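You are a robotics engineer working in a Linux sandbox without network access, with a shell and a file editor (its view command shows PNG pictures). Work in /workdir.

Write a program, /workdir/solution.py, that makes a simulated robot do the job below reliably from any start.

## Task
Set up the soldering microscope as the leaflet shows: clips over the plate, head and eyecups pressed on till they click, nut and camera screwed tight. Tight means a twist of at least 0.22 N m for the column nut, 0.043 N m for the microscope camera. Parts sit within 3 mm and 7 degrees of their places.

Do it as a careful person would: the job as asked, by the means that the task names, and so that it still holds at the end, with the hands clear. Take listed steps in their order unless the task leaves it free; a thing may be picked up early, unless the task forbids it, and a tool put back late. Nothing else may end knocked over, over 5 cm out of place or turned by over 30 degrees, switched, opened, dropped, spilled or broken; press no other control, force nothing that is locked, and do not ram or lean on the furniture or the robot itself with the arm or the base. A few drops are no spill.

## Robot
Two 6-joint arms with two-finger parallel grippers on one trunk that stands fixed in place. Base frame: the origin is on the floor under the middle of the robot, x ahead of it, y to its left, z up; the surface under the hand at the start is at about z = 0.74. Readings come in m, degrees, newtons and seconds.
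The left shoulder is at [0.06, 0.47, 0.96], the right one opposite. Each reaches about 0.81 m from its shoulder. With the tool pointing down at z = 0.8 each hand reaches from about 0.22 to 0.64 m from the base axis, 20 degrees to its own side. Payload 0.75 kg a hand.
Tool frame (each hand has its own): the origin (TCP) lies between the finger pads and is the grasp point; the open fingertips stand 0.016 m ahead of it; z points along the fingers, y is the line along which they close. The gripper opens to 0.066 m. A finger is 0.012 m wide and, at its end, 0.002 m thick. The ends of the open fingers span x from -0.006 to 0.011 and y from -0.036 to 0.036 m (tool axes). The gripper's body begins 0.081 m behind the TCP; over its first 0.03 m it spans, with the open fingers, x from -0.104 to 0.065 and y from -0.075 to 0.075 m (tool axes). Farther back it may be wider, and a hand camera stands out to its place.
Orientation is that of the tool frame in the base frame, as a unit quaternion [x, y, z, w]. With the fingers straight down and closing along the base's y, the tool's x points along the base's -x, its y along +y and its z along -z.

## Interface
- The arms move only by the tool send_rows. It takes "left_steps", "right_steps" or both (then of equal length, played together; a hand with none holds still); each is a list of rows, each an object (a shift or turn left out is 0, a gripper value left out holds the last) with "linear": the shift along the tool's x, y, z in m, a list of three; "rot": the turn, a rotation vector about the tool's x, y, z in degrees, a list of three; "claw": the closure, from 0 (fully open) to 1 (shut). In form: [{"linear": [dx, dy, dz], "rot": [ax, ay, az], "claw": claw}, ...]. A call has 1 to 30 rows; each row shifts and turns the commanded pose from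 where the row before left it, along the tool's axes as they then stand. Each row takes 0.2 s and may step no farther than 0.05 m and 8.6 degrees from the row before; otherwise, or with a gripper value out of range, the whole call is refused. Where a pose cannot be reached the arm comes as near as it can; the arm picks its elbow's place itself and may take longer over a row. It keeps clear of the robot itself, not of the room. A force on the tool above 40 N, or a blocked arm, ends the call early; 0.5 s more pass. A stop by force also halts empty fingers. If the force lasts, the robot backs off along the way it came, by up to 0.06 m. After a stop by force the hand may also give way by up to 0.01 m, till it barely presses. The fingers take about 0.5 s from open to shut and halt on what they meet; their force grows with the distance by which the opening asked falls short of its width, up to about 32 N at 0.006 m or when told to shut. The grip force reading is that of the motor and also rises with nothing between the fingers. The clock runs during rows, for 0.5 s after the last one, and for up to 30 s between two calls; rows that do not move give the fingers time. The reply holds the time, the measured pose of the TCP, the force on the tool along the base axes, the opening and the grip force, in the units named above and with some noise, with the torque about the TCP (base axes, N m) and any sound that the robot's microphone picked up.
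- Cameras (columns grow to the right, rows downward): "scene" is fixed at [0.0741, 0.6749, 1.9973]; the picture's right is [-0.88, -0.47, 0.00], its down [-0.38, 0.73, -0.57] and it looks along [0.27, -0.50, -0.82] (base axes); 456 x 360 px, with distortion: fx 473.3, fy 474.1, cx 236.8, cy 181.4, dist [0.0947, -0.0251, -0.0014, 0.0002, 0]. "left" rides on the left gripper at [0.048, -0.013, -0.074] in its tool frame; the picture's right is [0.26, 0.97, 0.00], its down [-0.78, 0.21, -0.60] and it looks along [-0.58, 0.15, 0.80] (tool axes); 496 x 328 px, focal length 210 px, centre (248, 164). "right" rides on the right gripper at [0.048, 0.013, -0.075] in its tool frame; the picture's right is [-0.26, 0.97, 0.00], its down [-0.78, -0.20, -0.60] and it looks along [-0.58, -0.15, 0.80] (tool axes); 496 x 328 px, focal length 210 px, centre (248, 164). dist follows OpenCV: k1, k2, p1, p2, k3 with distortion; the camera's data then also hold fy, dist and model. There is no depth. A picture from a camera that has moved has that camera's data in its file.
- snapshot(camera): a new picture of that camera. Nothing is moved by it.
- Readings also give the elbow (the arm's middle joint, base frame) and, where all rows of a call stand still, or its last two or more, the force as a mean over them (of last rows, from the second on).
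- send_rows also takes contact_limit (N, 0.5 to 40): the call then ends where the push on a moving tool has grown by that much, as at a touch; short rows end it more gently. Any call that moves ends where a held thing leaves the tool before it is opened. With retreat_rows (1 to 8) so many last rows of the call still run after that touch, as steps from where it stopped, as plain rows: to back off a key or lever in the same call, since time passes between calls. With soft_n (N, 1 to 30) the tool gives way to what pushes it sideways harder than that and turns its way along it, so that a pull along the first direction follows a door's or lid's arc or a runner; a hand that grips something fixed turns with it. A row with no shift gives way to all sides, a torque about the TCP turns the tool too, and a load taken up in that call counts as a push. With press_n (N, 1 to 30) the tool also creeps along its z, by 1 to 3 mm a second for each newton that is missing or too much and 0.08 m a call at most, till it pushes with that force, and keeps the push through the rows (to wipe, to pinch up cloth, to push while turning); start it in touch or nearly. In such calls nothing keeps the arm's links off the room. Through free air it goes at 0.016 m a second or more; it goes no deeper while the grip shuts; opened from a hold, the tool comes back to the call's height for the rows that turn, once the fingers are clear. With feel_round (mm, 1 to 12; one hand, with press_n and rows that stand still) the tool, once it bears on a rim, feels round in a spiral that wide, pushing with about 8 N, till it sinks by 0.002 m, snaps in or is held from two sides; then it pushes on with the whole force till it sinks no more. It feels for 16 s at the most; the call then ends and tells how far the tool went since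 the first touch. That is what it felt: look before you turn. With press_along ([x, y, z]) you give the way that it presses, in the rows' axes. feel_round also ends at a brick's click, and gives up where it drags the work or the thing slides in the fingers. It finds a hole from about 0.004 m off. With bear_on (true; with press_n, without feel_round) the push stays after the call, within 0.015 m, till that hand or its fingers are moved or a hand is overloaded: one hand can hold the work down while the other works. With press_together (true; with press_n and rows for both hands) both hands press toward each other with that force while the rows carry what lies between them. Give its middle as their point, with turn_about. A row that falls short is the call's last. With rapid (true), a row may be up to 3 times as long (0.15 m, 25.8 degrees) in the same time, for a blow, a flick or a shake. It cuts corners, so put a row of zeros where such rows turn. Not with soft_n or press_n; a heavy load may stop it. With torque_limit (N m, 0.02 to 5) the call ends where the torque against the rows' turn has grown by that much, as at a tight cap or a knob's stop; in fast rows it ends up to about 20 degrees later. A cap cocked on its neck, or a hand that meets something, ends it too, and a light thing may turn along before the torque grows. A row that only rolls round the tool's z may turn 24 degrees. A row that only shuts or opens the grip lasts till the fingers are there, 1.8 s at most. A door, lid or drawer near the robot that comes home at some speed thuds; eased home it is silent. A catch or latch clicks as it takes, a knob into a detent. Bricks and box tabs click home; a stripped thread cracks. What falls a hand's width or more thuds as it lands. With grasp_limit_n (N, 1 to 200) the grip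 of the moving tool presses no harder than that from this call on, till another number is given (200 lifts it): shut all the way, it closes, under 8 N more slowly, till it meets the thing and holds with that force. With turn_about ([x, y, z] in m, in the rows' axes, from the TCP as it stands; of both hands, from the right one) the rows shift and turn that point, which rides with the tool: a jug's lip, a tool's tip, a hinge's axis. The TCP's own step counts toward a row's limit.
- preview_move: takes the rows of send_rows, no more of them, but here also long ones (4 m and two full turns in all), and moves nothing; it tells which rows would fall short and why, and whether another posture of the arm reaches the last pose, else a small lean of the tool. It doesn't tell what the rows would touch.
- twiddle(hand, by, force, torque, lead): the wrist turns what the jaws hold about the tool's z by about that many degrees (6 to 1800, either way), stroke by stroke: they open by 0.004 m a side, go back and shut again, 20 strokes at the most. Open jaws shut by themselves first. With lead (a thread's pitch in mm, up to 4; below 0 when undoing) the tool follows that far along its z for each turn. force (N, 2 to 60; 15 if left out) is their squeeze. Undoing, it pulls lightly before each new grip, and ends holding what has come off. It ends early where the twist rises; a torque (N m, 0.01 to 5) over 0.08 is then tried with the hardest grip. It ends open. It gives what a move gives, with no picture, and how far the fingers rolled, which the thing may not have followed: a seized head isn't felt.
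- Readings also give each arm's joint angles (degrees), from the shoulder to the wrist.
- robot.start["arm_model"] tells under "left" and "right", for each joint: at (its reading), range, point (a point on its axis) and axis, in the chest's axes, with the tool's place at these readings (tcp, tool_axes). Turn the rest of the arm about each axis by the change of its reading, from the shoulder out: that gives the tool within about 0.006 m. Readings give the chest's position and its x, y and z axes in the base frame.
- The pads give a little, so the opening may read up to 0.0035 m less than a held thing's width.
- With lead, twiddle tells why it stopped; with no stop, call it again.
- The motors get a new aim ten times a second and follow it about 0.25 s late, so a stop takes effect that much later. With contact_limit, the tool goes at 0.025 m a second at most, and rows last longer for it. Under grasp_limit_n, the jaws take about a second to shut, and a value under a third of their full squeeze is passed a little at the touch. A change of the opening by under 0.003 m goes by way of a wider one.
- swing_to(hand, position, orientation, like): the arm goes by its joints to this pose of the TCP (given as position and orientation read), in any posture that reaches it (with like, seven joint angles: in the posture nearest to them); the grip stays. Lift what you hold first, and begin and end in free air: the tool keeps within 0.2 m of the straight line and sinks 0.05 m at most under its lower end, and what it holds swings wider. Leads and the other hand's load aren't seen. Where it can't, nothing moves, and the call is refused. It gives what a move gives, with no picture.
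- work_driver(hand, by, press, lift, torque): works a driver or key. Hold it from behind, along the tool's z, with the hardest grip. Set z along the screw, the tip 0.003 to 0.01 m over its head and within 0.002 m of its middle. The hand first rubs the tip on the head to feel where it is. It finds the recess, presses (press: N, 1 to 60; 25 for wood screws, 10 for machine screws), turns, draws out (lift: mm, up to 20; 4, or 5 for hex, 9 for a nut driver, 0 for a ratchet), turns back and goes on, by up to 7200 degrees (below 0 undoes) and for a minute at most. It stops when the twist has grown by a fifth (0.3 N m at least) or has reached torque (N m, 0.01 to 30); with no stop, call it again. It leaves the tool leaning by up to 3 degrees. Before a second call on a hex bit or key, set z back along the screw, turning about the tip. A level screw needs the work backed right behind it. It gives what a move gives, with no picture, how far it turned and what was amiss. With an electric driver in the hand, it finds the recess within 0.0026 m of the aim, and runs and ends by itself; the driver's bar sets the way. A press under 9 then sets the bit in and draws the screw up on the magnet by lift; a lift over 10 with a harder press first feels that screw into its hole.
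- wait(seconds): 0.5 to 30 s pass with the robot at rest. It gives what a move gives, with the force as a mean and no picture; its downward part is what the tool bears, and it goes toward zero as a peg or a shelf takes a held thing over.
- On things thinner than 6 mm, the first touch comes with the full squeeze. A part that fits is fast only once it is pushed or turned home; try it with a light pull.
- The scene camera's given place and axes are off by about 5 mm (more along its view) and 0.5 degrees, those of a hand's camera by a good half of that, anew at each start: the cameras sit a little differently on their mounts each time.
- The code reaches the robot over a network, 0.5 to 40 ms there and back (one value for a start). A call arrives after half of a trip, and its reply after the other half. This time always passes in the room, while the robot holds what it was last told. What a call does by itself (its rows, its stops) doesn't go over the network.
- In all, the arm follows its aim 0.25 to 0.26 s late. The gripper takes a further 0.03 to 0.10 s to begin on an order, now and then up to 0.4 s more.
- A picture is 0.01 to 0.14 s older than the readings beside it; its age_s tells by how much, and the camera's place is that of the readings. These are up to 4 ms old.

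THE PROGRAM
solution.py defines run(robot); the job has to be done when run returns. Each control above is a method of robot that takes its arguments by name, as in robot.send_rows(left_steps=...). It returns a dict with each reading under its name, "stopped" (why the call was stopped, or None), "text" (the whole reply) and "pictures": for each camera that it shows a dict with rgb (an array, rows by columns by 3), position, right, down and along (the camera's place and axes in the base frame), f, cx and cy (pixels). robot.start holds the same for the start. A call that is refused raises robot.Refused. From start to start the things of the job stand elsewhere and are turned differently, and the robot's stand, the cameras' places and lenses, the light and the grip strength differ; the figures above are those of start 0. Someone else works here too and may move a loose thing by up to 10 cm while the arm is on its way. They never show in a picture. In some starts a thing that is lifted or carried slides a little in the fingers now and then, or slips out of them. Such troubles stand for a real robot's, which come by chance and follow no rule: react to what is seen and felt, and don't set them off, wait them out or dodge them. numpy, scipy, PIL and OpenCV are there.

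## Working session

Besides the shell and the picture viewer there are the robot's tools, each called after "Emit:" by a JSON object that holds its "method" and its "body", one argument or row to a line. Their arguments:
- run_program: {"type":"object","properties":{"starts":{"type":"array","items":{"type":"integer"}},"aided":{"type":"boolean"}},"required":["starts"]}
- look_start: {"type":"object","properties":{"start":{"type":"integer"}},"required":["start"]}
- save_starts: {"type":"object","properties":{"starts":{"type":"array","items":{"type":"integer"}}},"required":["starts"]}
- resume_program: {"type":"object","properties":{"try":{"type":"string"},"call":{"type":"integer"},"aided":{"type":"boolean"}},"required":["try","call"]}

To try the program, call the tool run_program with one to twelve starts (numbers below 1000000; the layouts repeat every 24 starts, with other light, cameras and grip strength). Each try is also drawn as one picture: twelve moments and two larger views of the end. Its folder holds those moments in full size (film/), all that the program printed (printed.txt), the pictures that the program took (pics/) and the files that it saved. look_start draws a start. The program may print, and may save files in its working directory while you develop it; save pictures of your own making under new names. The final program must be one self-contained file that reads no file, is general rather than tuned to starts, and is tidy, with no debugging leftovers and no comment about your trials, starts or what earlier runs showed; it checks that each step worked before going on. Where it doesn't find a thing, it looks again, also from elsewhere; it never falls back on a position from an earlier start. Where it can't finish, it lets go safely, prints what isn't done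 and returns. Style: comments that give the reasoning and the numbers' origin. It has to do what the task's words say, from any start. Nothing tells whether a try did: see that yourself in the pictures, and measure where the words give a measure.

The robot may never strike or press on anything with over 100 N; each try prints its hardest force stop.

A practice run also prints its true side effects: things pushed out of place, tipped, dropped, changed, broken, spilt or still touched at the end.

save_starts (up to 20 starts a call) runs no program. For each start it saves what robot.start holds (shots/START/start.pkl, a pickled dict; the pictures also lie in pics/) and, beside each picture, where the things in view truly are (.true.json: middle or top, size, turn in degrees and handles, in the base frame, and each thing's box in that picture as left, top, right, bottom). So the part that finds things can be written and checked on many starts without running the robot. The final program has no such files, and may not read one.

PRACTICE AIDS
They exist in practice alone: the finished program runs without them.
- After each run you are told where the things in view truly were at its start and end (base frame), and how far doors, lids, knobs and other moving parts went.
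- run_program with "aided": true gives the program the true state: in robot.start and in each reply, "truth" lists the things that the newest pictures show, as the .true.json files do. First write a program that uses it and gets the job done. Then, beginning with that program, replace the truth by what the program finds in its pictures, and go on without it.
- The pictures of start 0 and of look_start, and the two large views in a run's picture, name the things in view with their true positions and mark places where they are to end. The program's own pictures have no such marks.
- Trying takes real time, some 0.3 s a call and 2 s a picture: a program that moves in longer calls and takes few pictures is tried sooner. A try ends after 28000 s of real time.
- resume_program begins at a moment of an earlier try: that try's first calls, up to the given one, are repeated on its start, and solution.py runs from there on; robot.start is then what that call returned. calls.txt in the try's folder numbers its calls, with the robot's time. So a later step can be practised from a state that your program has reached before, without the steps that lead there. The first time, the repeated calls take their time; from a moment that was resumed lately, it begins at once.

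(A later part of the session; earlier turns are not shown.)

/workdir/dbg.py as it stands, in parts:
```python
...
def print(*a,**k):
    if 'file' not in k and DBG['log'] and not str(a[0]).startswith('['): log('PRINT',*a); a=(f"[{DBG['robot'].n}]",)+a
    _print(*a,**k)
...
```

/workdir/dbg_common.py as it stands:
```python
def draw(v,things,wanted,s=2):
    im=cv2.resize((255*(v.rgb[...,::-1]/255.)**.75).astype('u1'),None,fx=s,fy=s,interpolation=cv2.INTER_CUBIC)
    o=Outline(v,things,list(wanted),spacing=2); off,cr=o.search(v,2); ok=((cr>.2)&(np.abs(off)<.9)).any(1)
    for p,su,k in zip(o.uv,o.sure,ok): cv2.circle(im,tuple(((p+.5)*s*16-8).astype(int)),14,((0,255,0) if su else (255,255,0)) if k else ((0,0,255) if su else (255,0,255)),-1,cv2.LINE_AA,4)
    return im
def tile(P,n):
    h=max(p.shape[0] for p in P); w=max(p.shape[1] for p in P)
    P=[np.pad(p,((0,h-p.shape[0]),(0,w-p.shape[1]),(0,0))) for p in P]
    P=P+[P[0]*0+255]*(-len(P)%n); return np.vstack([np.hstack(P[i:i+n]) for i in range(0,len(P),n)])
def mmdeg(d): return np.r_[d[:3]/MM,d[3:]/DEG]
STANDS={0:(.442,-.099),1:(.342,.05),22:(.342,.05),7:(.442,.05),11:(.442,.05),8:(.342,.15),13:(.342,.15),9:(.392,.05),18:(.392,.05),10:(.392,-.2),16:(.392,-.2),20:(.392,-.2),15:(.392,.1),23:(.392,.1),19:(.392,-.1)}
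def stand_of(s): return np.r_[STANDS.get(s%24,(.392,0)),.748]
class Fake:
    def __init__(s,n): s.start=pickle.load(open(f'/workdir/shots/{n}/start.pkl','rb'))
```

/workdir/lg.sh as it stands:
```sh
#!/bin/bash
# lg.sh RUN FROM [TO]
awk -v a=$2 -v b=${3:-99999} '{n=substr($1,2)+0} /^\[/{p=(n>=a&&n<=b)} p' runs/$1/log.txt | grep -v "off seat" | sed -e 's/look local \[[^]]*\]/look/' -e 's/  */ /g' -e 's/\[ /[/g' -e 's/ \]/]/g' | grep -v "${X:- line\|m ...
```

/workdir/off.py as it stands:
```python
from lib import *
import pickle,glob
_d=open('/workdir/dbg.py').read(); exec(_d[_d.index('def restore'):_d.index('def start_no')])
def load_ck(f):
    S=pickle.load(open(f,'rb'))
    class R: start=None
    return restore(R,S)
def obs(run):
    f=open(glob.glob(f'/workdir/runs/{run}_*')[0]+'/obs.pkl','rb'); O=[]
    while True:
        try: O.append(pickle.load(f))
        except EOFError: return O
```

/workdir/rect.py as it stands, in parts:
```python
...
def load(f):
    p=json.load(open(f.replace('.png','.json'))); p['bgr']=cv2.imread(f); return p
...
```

View /workdir/v/a.jpg

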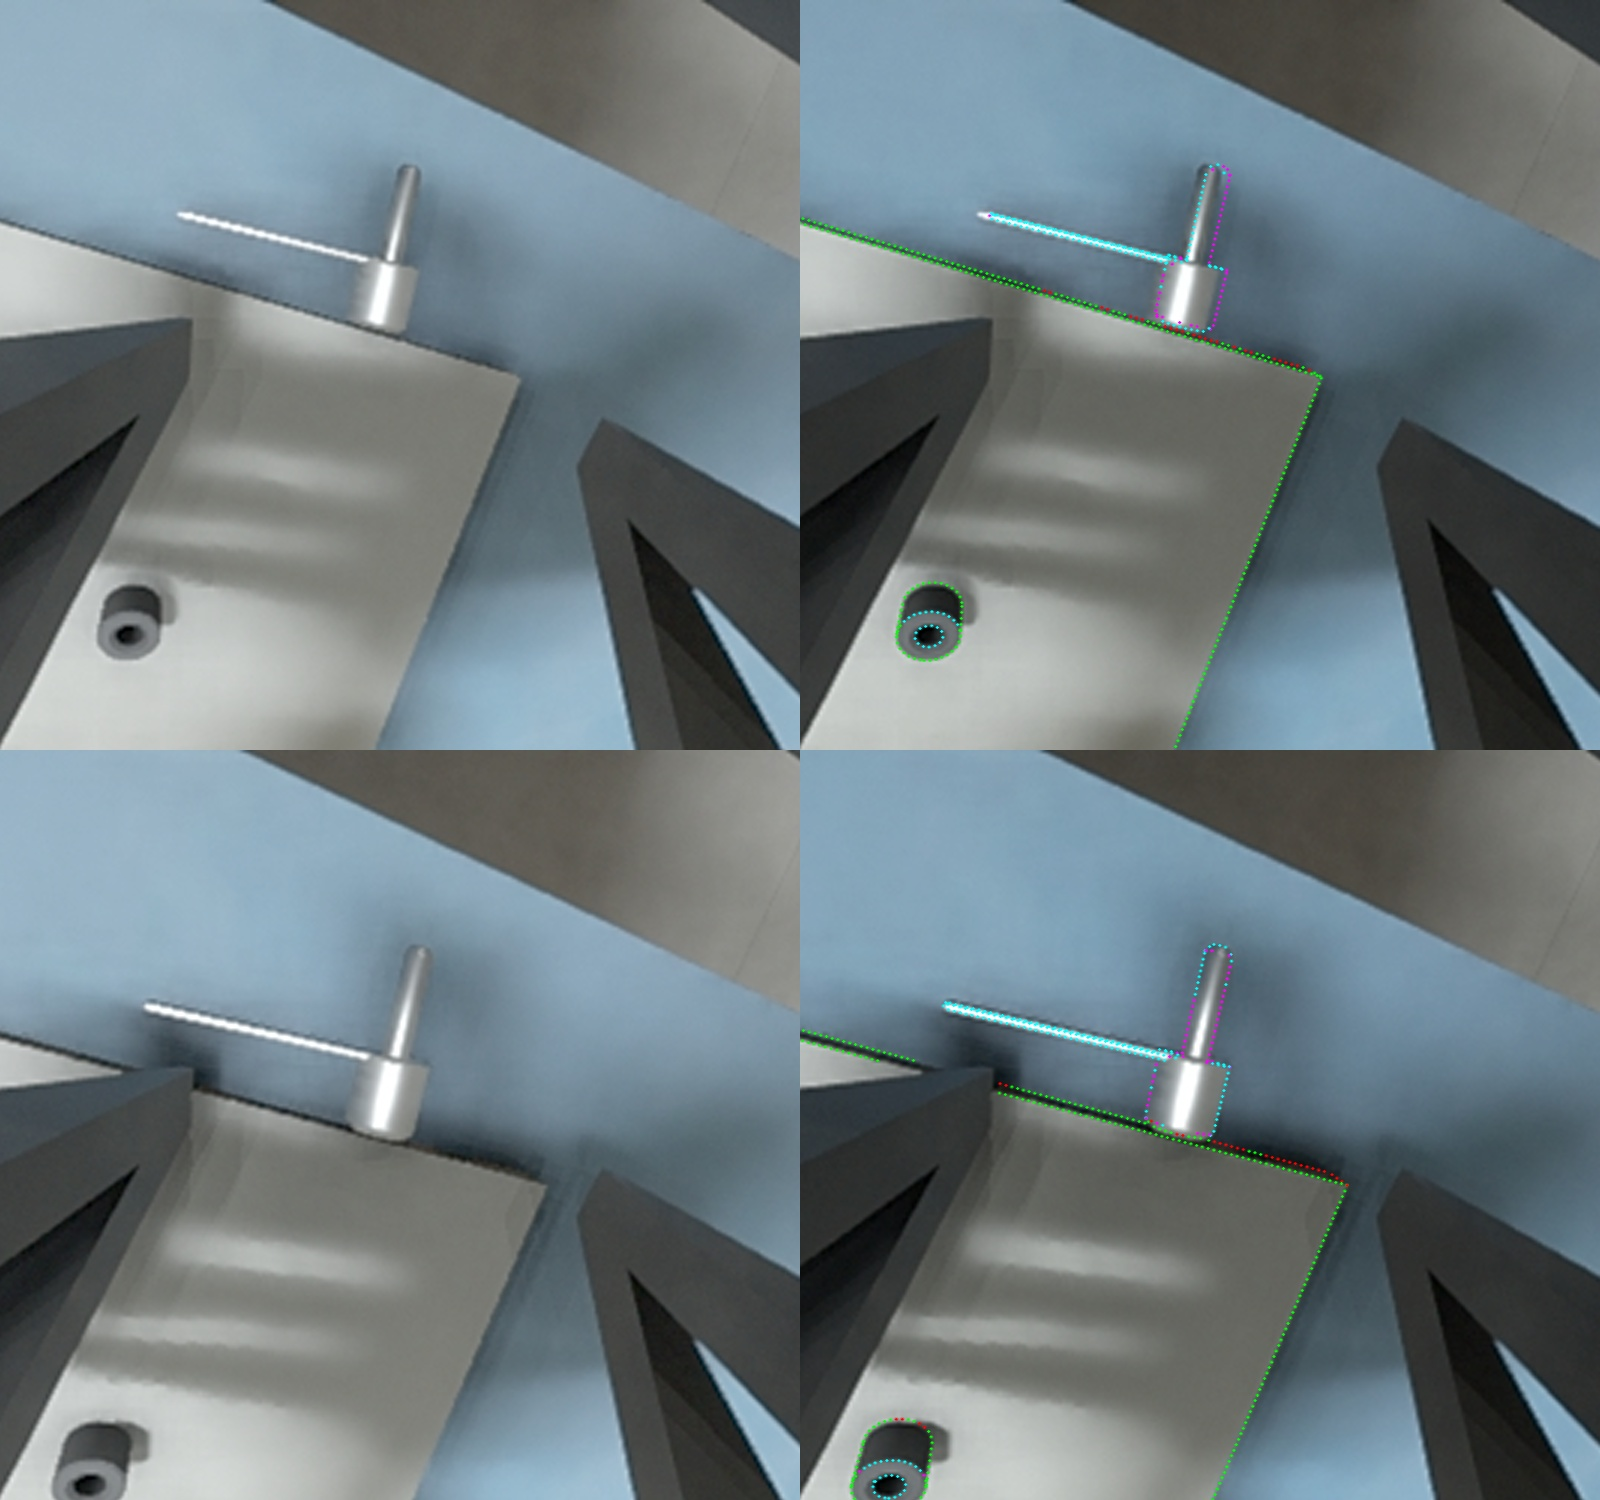

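```bash
cd /workdir; X="mass\|REPLY" W=250 ./lg.sh 049_start15 871 980; python vo.py 049_start15 900 902 909 912 914 919 923 926
```

```text
[871] look stand [0.4 -0.4 -0.] 0.00 | microscope head 0.82/527 d[-0.4 0.6 -0.4 0.4 -0.1 -1.3] truth-me [0.5 -0.2 -0.6] tilt 0/0
[871] PLAN zoom body right cost 9.9 lean 135 final False 6s
[874] grip 66.0 -> 65.9 0.0 [-0.2 -0.1 -0.5 0.2 -0.1 -0.2]
[875] look stand [0.4 -0.4 -0.] 0.00 | zoom body 0.75/421 d[1.7 -1.9 -0.9 0.1 -0.2 0.2] truth-me [-1.1 0.2 2.3] tilt 90/89
[876] line 28 miss [-1.2 -0.9 1.2 0. 0. 0.2] F [-8.6 -8.3 3.3]
[877] look stand [0.4 -0.4 -0.] 0.00 | zoom body 0.72/905 d[-0.1 -0.3 0.2 -2.8 -0.7 -0.2] truth-me [-1.1 0.8 2.5] tilt 90/89
[878] line 13 miss [-0.3 1.1 0.5 0.3 0.3 -0.1] F [-10.3 -9.4 3.4]
[879] line 8 miss [0.3 0.5 -0.8 0.3 0.1 0.] F [-10.2 -9.7 3.6]
[880] grip 0.0 -> 55.0 26.0 [1.4 -0. 1. 0.1 -0.3 -0.1]
[882] look stand [0.4 -0.4 -0.] 0.00 | held 0.57/499 d[2.6 -0.3 -0.3 1.2 2.5 -0.2] truth-me [-0.8 1. 2.8] tilt 92/94
[886] look stand [0.4 -0.6 -0.1] 0.74 | held 0.58/489 d[0.1 0. 0.2 0.3 -0.1 -0.4] truth-me [-0.7 -1.1 3.5] tilt 88/90
[887] line 13 miss [-0.3 0.2 -1.9 0.2 0.5 -0.7] F [-5. -4.3 1.2]
[888] look stand [0.4 -0.8 -0.2] 0.84 | held 0.58/488 d[-0. -0.1 0.1 0. 0. 0.1] truth-me [-0.5 -0.9 3.] tilt 87/90
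[889] line 3 miss [-0.4 -1.1 0.1 -0.1 0. 0.2] F [-5.6 -5.3 0.3]
[890] line 9 miss [-0.3 0.8 0.5 0.2 0.5 -0.2] F [-6.7 -6.6 3.4]
[890] touch() h 9.6 -> -2.4 off [-0.6 0.8 0.2 0.5 -0.2] F [-6.7 -6.6 3.4]
[890] enter() h 9.6 -> -2.4 off [-0.6 0.8 0.2 0.5 -0.2] F [-6.7 -6.6 3.4]
[891] line 1 miss [-0.3 1.1 0.7 0.2 0.4 -0.3] F [1.8 1. -1.7]
[892] look stand [0.4 -0.7 -0.2] 0.83 | held 0.56/491 d[-1. 0.3 -0.7 0.5 -0.3 -1.1] truth-me [-0.7 -1. 3.] tilt 90/89
[892] lower() h -2.4 -> -1.6 off [-0.7 1.3 0.8 -0.6 0.1] F [1.8 1. -1.7]
[893] grip 66.0 -> 66.1 0.1 [-1. -1.3 -0.9 -0.4 -0.2 0.6]
[894] line 12 miss [2.1 -0.4 1.5 -0.2 -0.6 0.2] F [6.9 5.3 -7.1]
[895] line 26 miss [1.4 -0.1 1.1 -0.5 -0.9 0.2] F [7.5 5.7 -6.7]
[896] look stand [0.7 -0.8 -0.3] 0.81 | zoom body 0.70/383 d[0.1 0.5 0.3 -0.2 -0.5 -0.3] truth-me [-1. -1.6 3.] tilt 90/90
[896] PLAN zoom body left cost 5.4 lean -75 final True 0s
[901] look stand [0.7 -0.6 -0.2] 0.74 | zoom body 0.81/395 d[0.7 -0.8 0. 0.2 -1.9 0.5] truth-me [-1.4 -0.7 3.3] tilt 90/90
[902] line 27 miss [-0.2 0.3 -0.1 -0.2 0.1 0.2] F [-5.3 10.7 2.7]
[903] look stand [0.8 -0.5 -0.1] 0.74 | zoom body 0.82/868 d[-0. 0.1 0.1 0.4 -1.9 -0.] truth-me [-1.5 -0.8 3.4] tilt 90/90
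[904] line 12 miss [-0.3 -0.7 0.7 -0.3 0. -0.1] F [-4. 8.8 2.8]
[905] line 9 miss [0.9 -1.1 -0.2 0.1 0.2 -0.2] F [-6.1 11.6 2.]
[906] grip 0.0 -> 55.0 26.1 [-0.1 0.2 -0.1 -0. -0. 0.1]
[907] line 30 miss [-0.2 3.1 -6.5 1.1 -0.3 0.3] F [0. -0.6 -9.6]
[908] look stand [0.8 -0.6 -0.1] 0.75 | held 0.78/547 d[-0.3 0.1 -0. -0.5 -0.2 0.] truth-me [-2.1 -0.8 4.] tilt 89/89
[912] look stand [0.4 -0.5 -0.1] 0.81 | held 0.73/690 d[0.1 -0. -0.1 -0.6 0.1 0.1] truth-me [0.4 3.7 0.2] tilt 0/0
[913] line 11 miss [0.4 -0.8 -0.6 -0.3 0.2 0.4] F [0.7 -1.4 0.]
[914] look stand [0.2 -0.2 -0.1] 0.79 | held 0.73/693 d[0. -0. -0. 0.1 -0. -0.] truth-me [0. 3.3 0.1] tilt 0/0
[915] line 5 miss [-1. -1.4 -0.9 0.2 -0.1 -0.2] F [-1.8 1.1 0.7]
[916] line 8 miss [-0.8 0.6 -0.7 0.3 -0.1 0.1] F [1.2 -2.6 1.2]
[916] touch() h 42.1 -> 27.5 off [-0.8 0.8 0.3 -0.1 0.1] F [1.2 -2.6 1.2]
[916] enter() h 42.1 -> 27.5 off [-0.8 0.8 0.3 -0.1 0.1] F [1.2 -2.6 1.2]
[917] line 19 miss [-0.5 0.3 -0.7 0.5 0.2 -0.1] F [-4. 2.1 1.8]
[918] line 11 miss [0.5 -0. 2.8 -0.2 -0. 0.2] F [-4.6 3.5 5.7]
[919] look stand [0. -0.1 0.] 0.82 | held 0.74/703 d[-0. 0. -0. -0.3 -0.4 0.] truth-me [0.2 2.7 0.2] tilt 0/0
[919] lower() h 27.5 -> -0.1 off [0.2 1.4 -0. 0.1 -0.7] F [-4.6 3.5 5.7]
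[920] grip 66.0 -> 65.8 0.0 [-1.3 -0.1 -0.7 0.3 -0.1 -0.4]
[921] line 12 miss [-0.9 0.4 -1.4 0.4 -0.1 -0.4] F [5.2 -5.3 -5.5]
[922] line 28 miss [-2.1 -0.5 -0.7 0.3 -0.1 -0.4] F [5.3 -4.1 -6.]
[923] look stand [0.2 -0.1 0.1] 0.80 | zoom body 0.71/494 d[0.4 -0.4 0.1 -0.1 -0.1 3.9] truth-me [-0.2 2.7 0.1] tilt 0/0
[923] settle zoom body [0.8 -0. 0.1 3.5]
[923] CHECKPOINT zoom body real 2307s cpu 532s
[923] PLAN microscope head right cost 2.0 lean 30 final True 0s
[928] look stand [0.2 -0.1 0.1] 0.00 | microscope head 0.85/634 d[0.1 -0.5 -0.3 -0.2 -0.3 -0.2] truth-me [0.7 0.1 -0.3] tilt 0/0
[929] line 24 miss [-0.6 0.1 -0.5 0.2 0.3 0.2] F [-8.8 -1.5 2.2]
[930] look stand [0.2 -0.1 0.1] 0.00 | microscope head 0.80/1238 d[-0.2 0.1 0.2 0.2 0.1 0.1] truth-me [0.8 0.1 -0.6] tilt 0/0
[931] grip 53.6 -> 53.8 0.0 [0.5 -0.8 -0.7 -0.4 -0. 0.1]
[932] line 11 miss [-0.3 0.5 0.4 -0.6 -0.1 0.3] F [-7.7 -1.9 2.7]
[933] line 8 miss [0.5 -1.3 0.9 0. -0. -0.2] F [-8.1 -1.6 3.7]
[934] line 2 miss [1. -1.1 1.1 -0. -0.3 0.] F [-2.7 -2.2 3.4]
[935] grip 0.0 -> 29.1 26.1 [0.1 0.8 0.2 -0. -0.3 0.5]
[936] line 30 miss [-0.7 1. -3.9 0.4 0.1 -0.] F [0.9 0.4 -9.]
[937] look stand [0.2 -0.1 0.1] 0.00 | held 0.66/547 d[0.3 -0.1 0.2 -0.1 0. 0.3] truth-me [0.4 -0.4 -0.9] tilt 0/1
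[940] look stand [0.4 -0.3 0.] 0.56 | zoom body 0.00/0 d[-0. -0. -0. -0. 0. 0.] truth-me [0.4 3.6 0.] tilt 0/0 | held 0.68/540 d[-0.1 -0.1 0.4 0.6 0.1 0.1] truth-me [0.4 -0.4 0.4] tilt 0/1
[941] line 9 miss [0.2 1. -2.3 -0.1 0.1 -0.1] F [11.4 20.5 0.5]
[942] look stand [0.5 -0.4 -0.] 0.77 | zoom body 0.00/0 d[-0. -0. -0. -0. -0. 0.] truth-me [0.4 3.8 0.] tilt 0/0 | held 0.65/538 d[-0. -0. -0.1 0.1 -0. -0.1] truth-me [0.5 -1. 0.4] tilt 0/0
[943] line 4 miss [-0.3 0.9 0.2 -0. 0.2 0.] F [10.8 20.9 0.6]
[944] line 9 miss [-0.4 0.1 3.7 0.6 -0.2 -0.] F [9.9 20.4 2.1]
[944] touch() h 15.6 -> 6.6 off [-0.1 0.7 0.6 -0.2 -0.] F [9.9 20.4 2.1]
[945] look stand [0.6 -0.5 -0.] 0.81 | zoom body 0.00/0 d[-0. -0. -0. -0. -0. -0.] truth-me [0.4 4.9 0.] tilt 0/0 | held 0.70/544 d[-0.3 -0. -0.5 0.5 -1.5 -0.7] truth-me [0.2 -0.4 -0.4] tilt 2/2
[946] stir(2, 0) h 6.7 -> 6.1 off [-0.2 -2. -0.3 -0. -0.] F [-6.5 -11. -3.4]
[947] stir(5, 0) h 6.1 -> 5.5 off [-0.6 -2. -0.2 0.2 -0.2] F [3.2 4.9 5.5]
[948] stir(9, 0) h 5.5 -> 4.5 off [-1.6 -5. -0.8 0.4 -0.3] F [-5.9 -9.9 2.3]
[949] stir(13, 0) h 4.5 -> 3.8 off [-1.6 -4.9 -1.1 0.4 -0.2] F [-4.8 -8.4 5.3]
[950] stir(16, 0) h 3.8 -> 3.7 off [-1.6 -5.3 -1.1 0.2 -0.2] F [5.4 10.5 18.2]
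[951] stir(19, 0) h 3.7 -> 3.6 off [-1.6 -5.5 -1.1 0.2 -0.2] F [-1.7 -1. 17.1]
[952] stir(21, 0) h 3.6 -> 3.4 off [-1.5 -5.6 -1.2 0. -0.1] F [-0.3 -0.7 19.8]
[953] stir(23, 0) h 3.4 -> 1.4 off [-2.8 -7.3 -1.8 0.2 -0.3] F [-2.8 -4.7 18.8]
[954] stir(24, 0) h 1.4 -> -1.7 off [-3. -7.7 -2. 0.3 -0.3] F [0.2 1.3 21.7]
[955] stir(1, 0) h -1.7 -> -1.0 off [0.3 -1.1 -0.1 0. 0.2] F [-0.5 -1.3 4.4]
[956] look stand [0.8 -0.5 -0.] 0.88 | zoom body 0.00/0 d[-0. -0. -0. 0. 0. -0.] truth-me [0.4 5. 0.] tilt 1/0 | held 0.30/513 d[-1.4 0.7 -3. -0.3 -2.2 -1.9] truth-me [1.5 -0.1 1.1] tilt 5/2
[957] look stand [0.8 -0.5 -0.] 0.82 | zoom body 0.00/0 d[-0. -0. -0. -0. -0. 0.] truth-me [1.4 5. 0.] tilt 1/0 | held 0.59/526 d[-3.4 0. -2.7 -3.3 -4.2 -5.3] truth-me [-0.2 -0.5 0.4] tilt 5/4
[958] line 14 miss [-1.7 -0.4 -6. -0.6 0.3 0.2] F [-8.3 -17.7 -10.5]
[959] look stand [0.7 -0.5 -0.] 0.82 | zoom body 0.00/0 d[-0. -0. -0. -0. 0. 0.] truth-me [-0.6 2.3 7.] tilt 2/0 | held 0.61/519 d[-0.1 0. -0.2 0.1 -0.5 -0.1] truth-me [0.3 -1.2 -0.7] tilt 0/0
[960] line 2 miss [0.6 0.7 -4.5 -0.1 0.3 0.2] F [-8.6 -13.8 -9.4]
[961] line 5 miss [0.6 -1.2 2.1 0.2 -0. -0.1] F [11.9 23.9 0.7]
[961] touch() h 11.8 -> 5.0 off [0.6 -1. 0.2 -0. -0.1] F [11.9 23.9 0.7]
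[962] look stand [0.7 -0.5 -0.1] 0.81 | zoom body 0.00/0 d[-0. -0. -0. -0. 0. -0.] truth-me [0.4 2.2 0.] tilt 1/0 | held 0.64/506 d[-0.2 -0.1 -0.3 0.4 -0.2 -0.2] truth-me [0.6 -0.3 -0.1] tilt 1/1
[963] stir(2, 0) h 5.2 -> 5.3 off [0.7 -2.1 -0.2 -0.1 0.2] F [-8. -15.7 -6.3]
[964] stir(5, 0) h 5.3 -> 5.1 off [0.4 -2.2 -0.3 -0. 0.1] F [1.6 2.7 4.1]
[965] stir(9, 0) h 5.1 -> 4.8 off [0. -2.5 -0.2 0.1 -0.1] F [1.4 -0.4 4.4]
[966] stir(13, 0) h 4.8 -> 4.4 off [-0.9 -3.9 -0.9 0.3 -0.2] F [-3.5 -8.4 4.]
[967] stir(16, 0) h 4.4 -> 4.1 off [-2.5 -6.5 -1.5 0.6 -0.1] F [-4.3 -8.8 3.9]
[968] stir(19, 0) h 4.1 -> 3.4 off [-2.4 -6.3 -1.3 0.7 -0.1] F [4.8 9. 20.4]
[969] stir(21, 0) h 3.4 -> 3.1 off [-2.2 -6.1 -1.3 0.7 -0.1] F [5.1 7.6 22.4]
[970] stir(23, 0) h 3.1 -> 2.9 off [-1.7 -6.1 -1.3 0.4 -0.1] F [7.1 12.4 26.8]
[971] stir(24, 0) h 2.9 -> 1.7 off [-1.6 -5.9 -1.3 0.5 0.] F [7.3 15.9 28.3]
[972] stir(1, 0) h 1.7 -> 2.7 off [-1.8 -4.5 -0.6 0.1 0.1] F [-2. -2.8 -9.1]
[973] look stand [0.6 -0.6 -0.1] 0.83 | zoom body 0.00/0 d[-0. -0. -0. -0. -0. 0.] truth-me [-0.6 2.2 1.] tilt 1/0 | held 0.59/534 d[-0. 0.1 0. -0.5 -3.9 0.4] truth-me [-0. -0.7 -0.1] tilt 4/3
[973] PRINT Trying again: the right arm does not reach that far.
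[975] look stand [0.6 -0.6 -0.1] 0.82 | held 0.65/531 d[0. 0. -0.2 0.3 -0.3 -0.] truth-me [-0.1 -0.7 0.1] tilt 4/4
[975] PRINT Trying again: the right arm does not reach that far.
[977] look stand [0.6 -0.6 -0.1] 0.84 | held 0.66/531 d[-0. -0. -0.1 0.1 -0.1 -0.1] truth-me [-0. -0.8 -0.5] tilt 4/4
[977] PRINT Trying again: the right arm does not reach that far.
[979] look stand [0.6 -0.7 -0.1] 0.81 | held 0.69/523 d[-0.1 -0. -0.3 0.3 -0.2 -0.2] truth-me [-0.1 -0.9 -0.1] tilt 4/4
[979] PRINT Trying again: the right arm does not reach that far.
```

View /workdir/v/a.jpg

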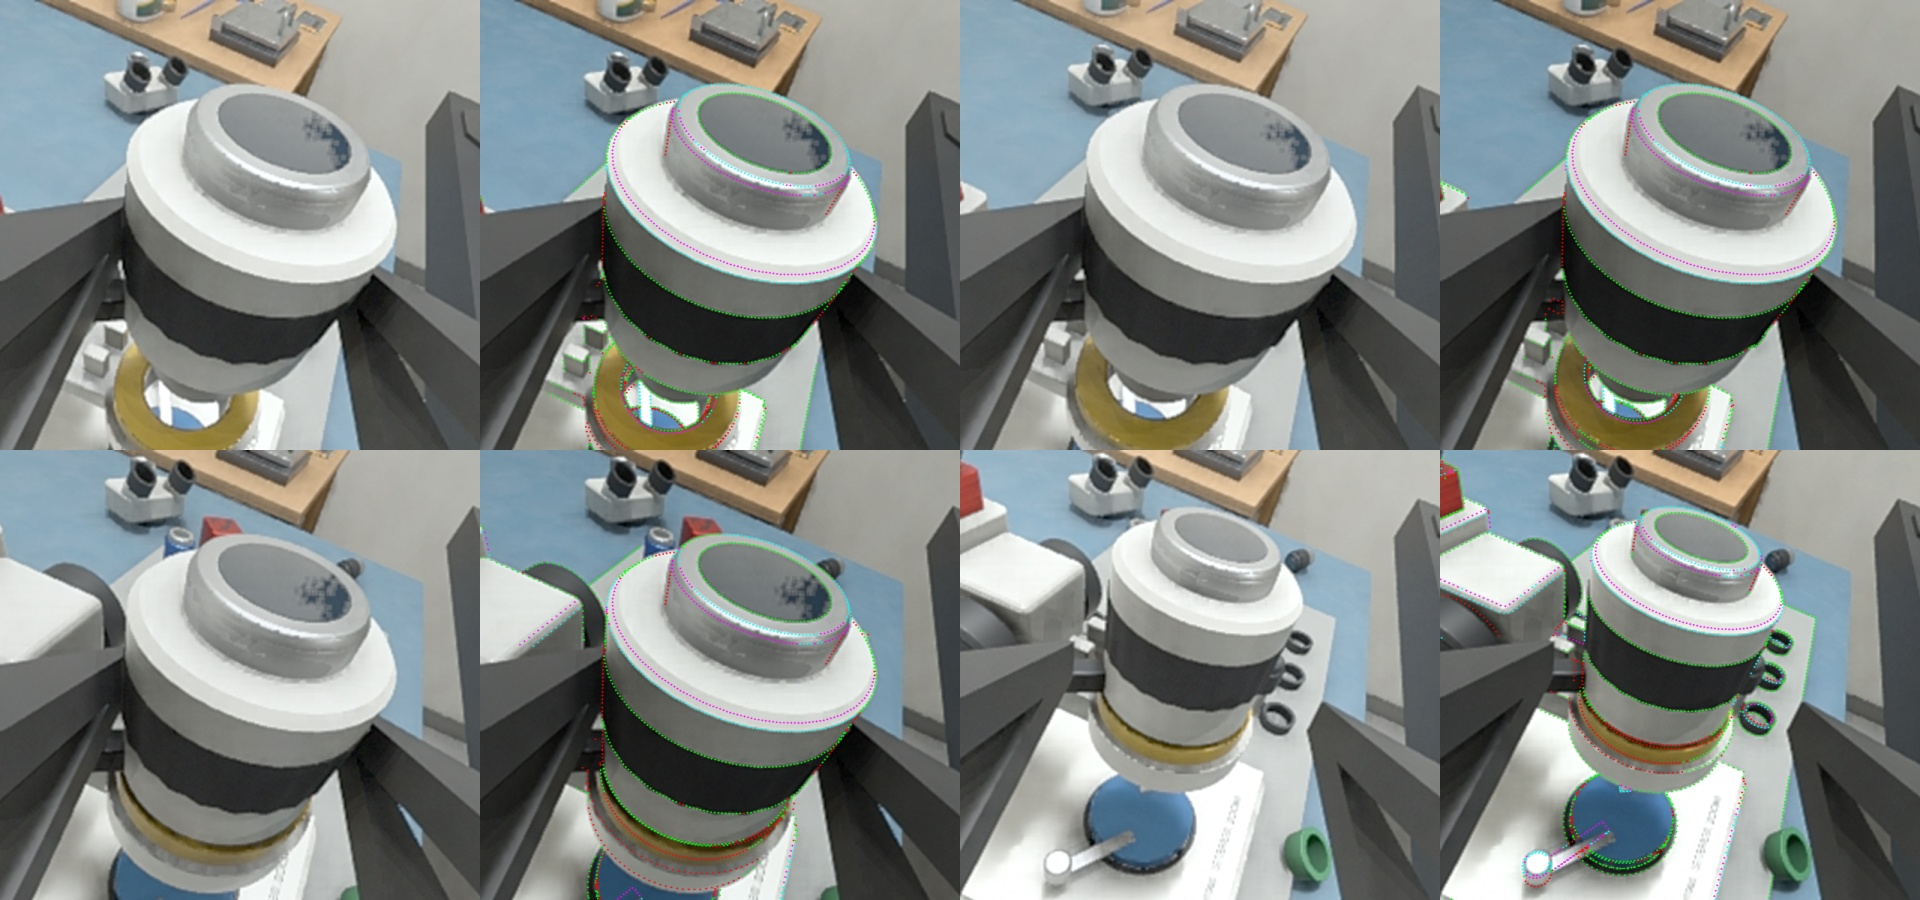

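```bash
cd /workdir; ls runs | tail -22; cat > t35.py <<'E'
# yaw history of mounted things
import sys,pickle,glob,numpy as np
for run in sys.argv[1:]:
    f=open(f'runs/{run}/obs.pkl','rb'); last={}; out={}
    while True:
        try: o=pickle.load(f)
        except EOFError: break
        st=[x for x in o['truth'] if x['name']=='microscope stand']
        for x in o['truth']:
            if x['name'] in('focus arm','zoom body','microscope head','microscope stand') and (x['centre'][2]>.85 or 'stand' in x['name']) and (o['held'] is None):
                k=x['name']
                if last.get(k)!=x['yaw']: out.setdefault(k,[]).append(f"{o['n']}:{x['yaw']:.0f}"); last[k]=x['yaw']
            if x['name']=='stage clip' and x['tilt']<20 and o['held'] is None:
                k='clip%d'%(abs(x['yaw'])>90)
                if last.get(k)!=x['yaw']: out.setdefault(k,[]).append(f"{o['n']}:{x['yaw']:.0f}"); last[k]=x['yaw']
    print(run)
    for k,v in out.items(): print('  ',k,*v[:14])
E
python t35.py $(ls runs | grep "^04[6-9]")
```

```text
034_start21
035_start21
036_start21
037_start21
038_start21
039_start21
040_start21
041_start21
042_start21
043_start21
044_start21
045_start21
046_start21
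047_start16
047_start2
047_start7
047_start8
048_start2
049_start15
049_start20
049_start21
049_start8
046_start21
   clip0 865:-25
   focus arm 865:-90
   zoom body 865:-90 872:-91 900:-90 914:-91
   microscope head 865:-93 872:-94 900:-93 914:-94
   microscope stand 865:-90
047_start16
   microscope stand 89:-90
   clip0 199:-90 225:-27 661:-19 671:-22 710:-21
   clip1 278:119 303:-153 661:-145 671:-147
   focus arm 358:-90 661:-83 671:-85
047_start2
   clip1 227:-95 275:-155 701:-156 761:-163
   microscope stand 227:-90
   focus arm 401:-90 743:-91 761:-98
047_start7
   clip0 145:-27 249:-64 254:-27 254:-64 256:-27 256:-64 277:-27 495:-28 587:-29
   microscope stand 226:-90 587:-92
   clip1 277:-155 587:-157
   focus arm 331:-90 587:-92
   zoom body 649:-92 835:-91 864:-90
   microscope head 710:-91 864:-89 943:-90 985:-91 1012:-92 1019:-93
047_start8
   clip1 151:-115 269:-152 486:-153 542:-165 551:-145
   clip0 176:-27 203:-26 220:-27 243:-73 243:-27 244:-73 244:-27 248:-73 248:-27 250:-73 250:-27 542:-39 551:-19
   focus arm 347:-90 542:-103 551:-82Traceback (most recent call last):
  File "/workdir/t35.py", line 4, in <module>
    f=open(f'runs/{run}/obs.pkl','rb'); last={}; out={}
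FileNotFoundError: [Errno 2] No such file or directory: 'runs/048_start2/obs.pkl'
```

```bash
cd /workdir; python t35.py $(ls runs | grep "^049"); grep -h STROKE runs/049_start8/log.txt | cut -c1-200 | sed -n '8,40p'
```

```text
049_start15
   microscope stand 115:-90
   clip0 166:-36 518:-64 522:-36 522:-64 524:-36 524:-64 544:-36 773:-37 798:-36 815:-37
   clip1 544:-151 750:-152
   focus arm 596:-90
   zoom body 923:-56
049_start20
   clip0 136:-33 163:-64 167:-33 167:-64 169:-33 169:-64 188:-33
   clip1 188:-154 632:-153 867:-154
   microscope stand 215:-90
   focus arm 241:-90
   zoom body 563:-89 632:-91 909:-92
   microscope head 632:-90 658:-91 712:-90 888:-91
049_start21
   microscope stand 95:-90
   clip0 500:-22 581:-23 816:-22 848:-23
   clip1 581:-92 611:-153 816:-152 1309:-153
   focus arm 665:-90 1329:-91
   zoom body 994:-90 1026:-91 1109:-92 1174:-91 1296:-92 1329:-93
   microscope head 1026:-93 1109:-94 1143:-93 1174:-92 1203:-93 1227:-92 1270:-93 1322:-94 1329:-95
049_start8
   clip1 249:-118 384:-153
   clip0 275:-27 359:-63 359:-27 363:-63 363:-27 365:-63 365:-27
   focus arm 462:-90 1064:-91
   zoom body 727:-91 785:-90 822:-89 851:-90 881:-89 1016:-91 1035:-92 1054:-93
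   microscope head 760:-89 785:-88 822:-86 851:-87 881:-86 978:-87 1016:-89 1035:-90
[608] STROKE left lean 0 360->160 h 4.4 proofs 0 30:5(37.3) 30:9(37.3) 30:4(37.3) 30:8(37.1) 30:6(37.2) 30:6(37.2) 30:7(37.2) [119.0]
[619] STROKE left lean 0 360->160 h 3.6 proofs 0 30:4(35.4) 30:2(34.6) 30:8(34.6) 30:12(34.5) 30:14(34.5) 30:11(34.5) 30:5(34.5) [-86.0]
[630] STROKE left lean 0 360->160 h 3.1 proofs 0 30:6(37.0) 30:6(37.0) 30:5(37.0) 30:14(37.0) 30:13(37.0) 30:9(37.0) 30:-2(37.0) [74.0]
[654] STROKE left lean 0 360->160 h 1.8 proofs 0 10:5(35.2) 10:6(35.2) 10:8(35.2) 10:10(35.2) 10:6(35.2) 10:3(35.2) 10:5(35.1) 10:6(35.1) 10:8(35.1) 10:7(35.1) 10:8(35.1) 10:5(35.1) 10:8(34.6) 10:11(3
[668] STROKE left lean 0 360->296 h 1.2 proofs 5 10:9(37.2) 10:15(36.6) 10:18(36.4) 4:5(35.3) 10:21(34.4) 4:25(34.4) 4:30(34.4) 4:37(34.4) 4:45(34.4) 4:53(34.4) [-172.0]
[957] STROKE left lean 0 92->-15 h 2.0 proofs 0 32:-0(39.8) 32:0(39.8) 32:0(39.7) 32:5(39.6) [137.0, 19.0]
[967] STROKE left lean 0 165->-15 h 0.9 proofs 0 32:-0(39.7) 32:1(39.7) 32:6(39.7) 32:5(39.7) 32:2(39.7) 32:1(39.7) [132.0, -161.0]
[976] STROKE left lean 0 165->-15 h 0.9 proofs 0 32:6(39.4) 32:7(39.4) 32:4(39.4) 32:6(39.4) 32:2(39.4) 32:0(39.4) [127.0, 19.0]
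[986] STROKE left lean 0 165->-15 h 0.4 proofs 0 32:3(39.7) 32:4(39.7) 32:2(39.7) 32:8(39.7) 32:4(39.7) 32:3(39.7) [124.0, -161.0]
[995] STROKE left lean 0 165->-15 h 0.4 proofs 0 32:0(39.4) 32:3(39.4) 32:7(39.4) 32:3(39.4) 32:3(39.4) 32:2(39.8) [120.0, 19.0]
[1005] STROKE left lean 0 165->-15 h -0.5 proofs 0 32:2(39.9) 32:5(39.9) 32:7(39.9) 32:5(39.9) 32:4(39.9) 32:3(39.9) [118.0, -162.0]
[1014] STROKE left lean 0 165->-15 h -0.5 proofs 0 32:6(39.6) 32:9(39.6) 32:16(39.6) 32:12(39.6) 32:7(39.6) 32:8(39.6) [31.0, 19.0]
[1024] STROKE left lean 0 166->-15 h -0.6 proofs 0 32:16(39.4) 32:17(39.4) 32:14(39.4) 32:14(39.4) 32:9(39.4) 32:7(39.4) [-149.0, -161.0]
[1033] STROKE left lean 0 165->-15 h -0.6 proofs 0 32:17(39.3) 32:16(39.3) 32:19(39.3) 32:13(39.3) 32:3(39.3) 32:13(39.3) [31.0, 19.0]
[1043] STROKE left lean 0 166->-15 h -0.4 proofs 0 32:12(39.4) 32:17(39.2) 32:17(39.2) 32:18(39.2) 32:9(39.3) 32:12(39.3) [-150.0, -162.0]
[1052] STROKE left lean 0 165->-15 h -0.4 proofs 2 32:19(39.3) 32:17(39.3) 32:19(39.3) 32:12(39.3) 32:13(39.4) 32:8(39.4) [30.0, 18.0]
[1062] STROKE left lean 0 167->-15 h -0.4 proofs 4 32:19(39.6) 32:18(39.6) 32:15(39.4) 32:15(39.4) 32:9(39.5) 32:15(39.5) [-150.0, -162.0]
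```

```bash
cd /workdir; X="mass\|REPLY" W=250 ./lg.sh 049_start15 138 166; python vo.py 049_start15 140 146 153 166
```

```text
[138] line 12 miss [1.2 0. 1. 0.1 0.1 -0.] F [-1.5 0.5 -5.2]
[139] line 27 miss [0.4 0.6 0. -0.1 0.1 -0.2] F [-1.3 -0.2 -5.6]
[140] look stand [0.4 0.1 -0.] 0.00 | stage clip 0.72/120 d[0.3 1.2 -1.4 2.4 1.5 0.6] truth-me [-0.2 -0.5 0.] tilt 90/88
[140] PLAN stage clip left cost 5.6 lean 45 final True 0s
[143] grip 66.0 -> 65.7 0.1 [0.1 0.2 -0. 0.1 -0.2 -0.1]
[144] look stand [0.4 0.1 -0.] 0.00 | stage clip 0.72/137 d[-0.4 0.2 -2.4 4.1 3.9 -0.5] truth-me [-0. -0.7 0.7] tilt 90/82
[145] line 25 miss [-0.6 -0.1 -1. 0.1 0.1 -0.1] F [-5.1 -4.2 3.6]
[146] look stand [0.4 0.1 -0.] 0.00 | stage clip 0.73/290 d[-1.5 0.4 -2.9 5.5 5.1 -1.9] truth-me [0.5 -0.9 1.3] tilt 90/75
[147] grip 37.0 -> 36.6 0.1 [-0. 0.5 -0. 0.2 0. -0.2]
[148] line 11 miss [-0. 0.3 1.3 -0.2 -0. -0.1] F [-4.8 -2. 0.4]
[149] line 9 miss [-0. 0.4 0.9 -0.2 0.2 -0.3] F [-6.6 -2.5 4.1]
[150] grip 0.0 -> 11.8 25.6 [1. 0.6 -0.1 0.2 0. 0.4]
[151] line 30 miss [2. 1.5 0.9 0.5 -0.5 0.5] F [6.7 3.5 -5.8]
[152] look stand [0.4 0.1 -0.] 0.00 | held 0.77/170 d[1.1 -0.1 0.5 -0.3 9.3 1.1] truth-me [-1.1 -0.2 4.6] tilt 90/84
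[156] look stand [0.3 0. 0.] 0.83 | held 0.70/179 d[0. 0. 0.1 0. 2.5 0.2] truth-me [-4.6 1.6 1.5] tilt 6/3
[157] line 11 miss [-0.5 -0.4 -0.6 0. 0.5 -0.] F [1.9 -3. 2.7]
[158] look stand [0.2 -0.1 0.] 0.80 | held 0.75/183 d[0.1 0.1 -0. 0.2 -0.1 -0.3] truth-me [-4.3 1.4 0.9] tilt 4/1
[159] line 5 miss [0.5 2. 0.2 0. -0.3 0.3] F [-2.5 4.4 4.4]
[160] line 9 miss [1.9 -0.3 -0.1 -0.2 -0.4 0.5] F [-1.3 1.6 3.7]
[160] touch() h 17.6 -> 3.9 off [2.2 -0.3 -0.2 -0.4 0.5] F [-1.3 1.6 3.7]
[160] enter() h 17.6 -> 3.9 off [2.2 -0.3 -0.2 -0.4 0.5] F [-1.3 1.6 3.7]
[161] line 7 miss [2.6 -1. 3.2 -0.5 -0.9 0.] F [-2.9 4.1 11.4]
[162] look stand [0.2 -0.1 -0.] 0.58 | held 0.76/159 d[-0.3 0. -0. -0.2 1.2 0.5] truth-me [-5. 1.8 1.2] tilt 5/1
[162] lower() h 3.9 -> 0.6 off [2.8 -0.7 0.5 -0.1 -0.] F [-2.9 4.1 11.4]
[163] grip 29.0 -> 28.6 0.0 [-0.2 0.2 -0.6 0.1 0.3 -0.]
[164] line 12 miss [0.7 0.1 0.9 0.1 -0. 0.2] F [2.8 -4.4 -6.6]
[165] line 28 miss [0.6 -0.9 -0.1 -0. 0. 0.1] F [2.8 -4.4 -7.]
[166] look stand [0.2 -0.1 0.] 0.74 | stage clip 0.75/95 d[-0.7 0.5 -0.7 2.4 1.4 -0.9] truth-me [-5.4 1.9 2.3] tilt 1/3
[166] settle stage clip [2.1 -0.1 3.2 -1.]
[166] CHECKPOINT stage clip real 451s cpu 125s
[166] PLAN stage clip left cost 5.9 lean 75 final False 5s
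```

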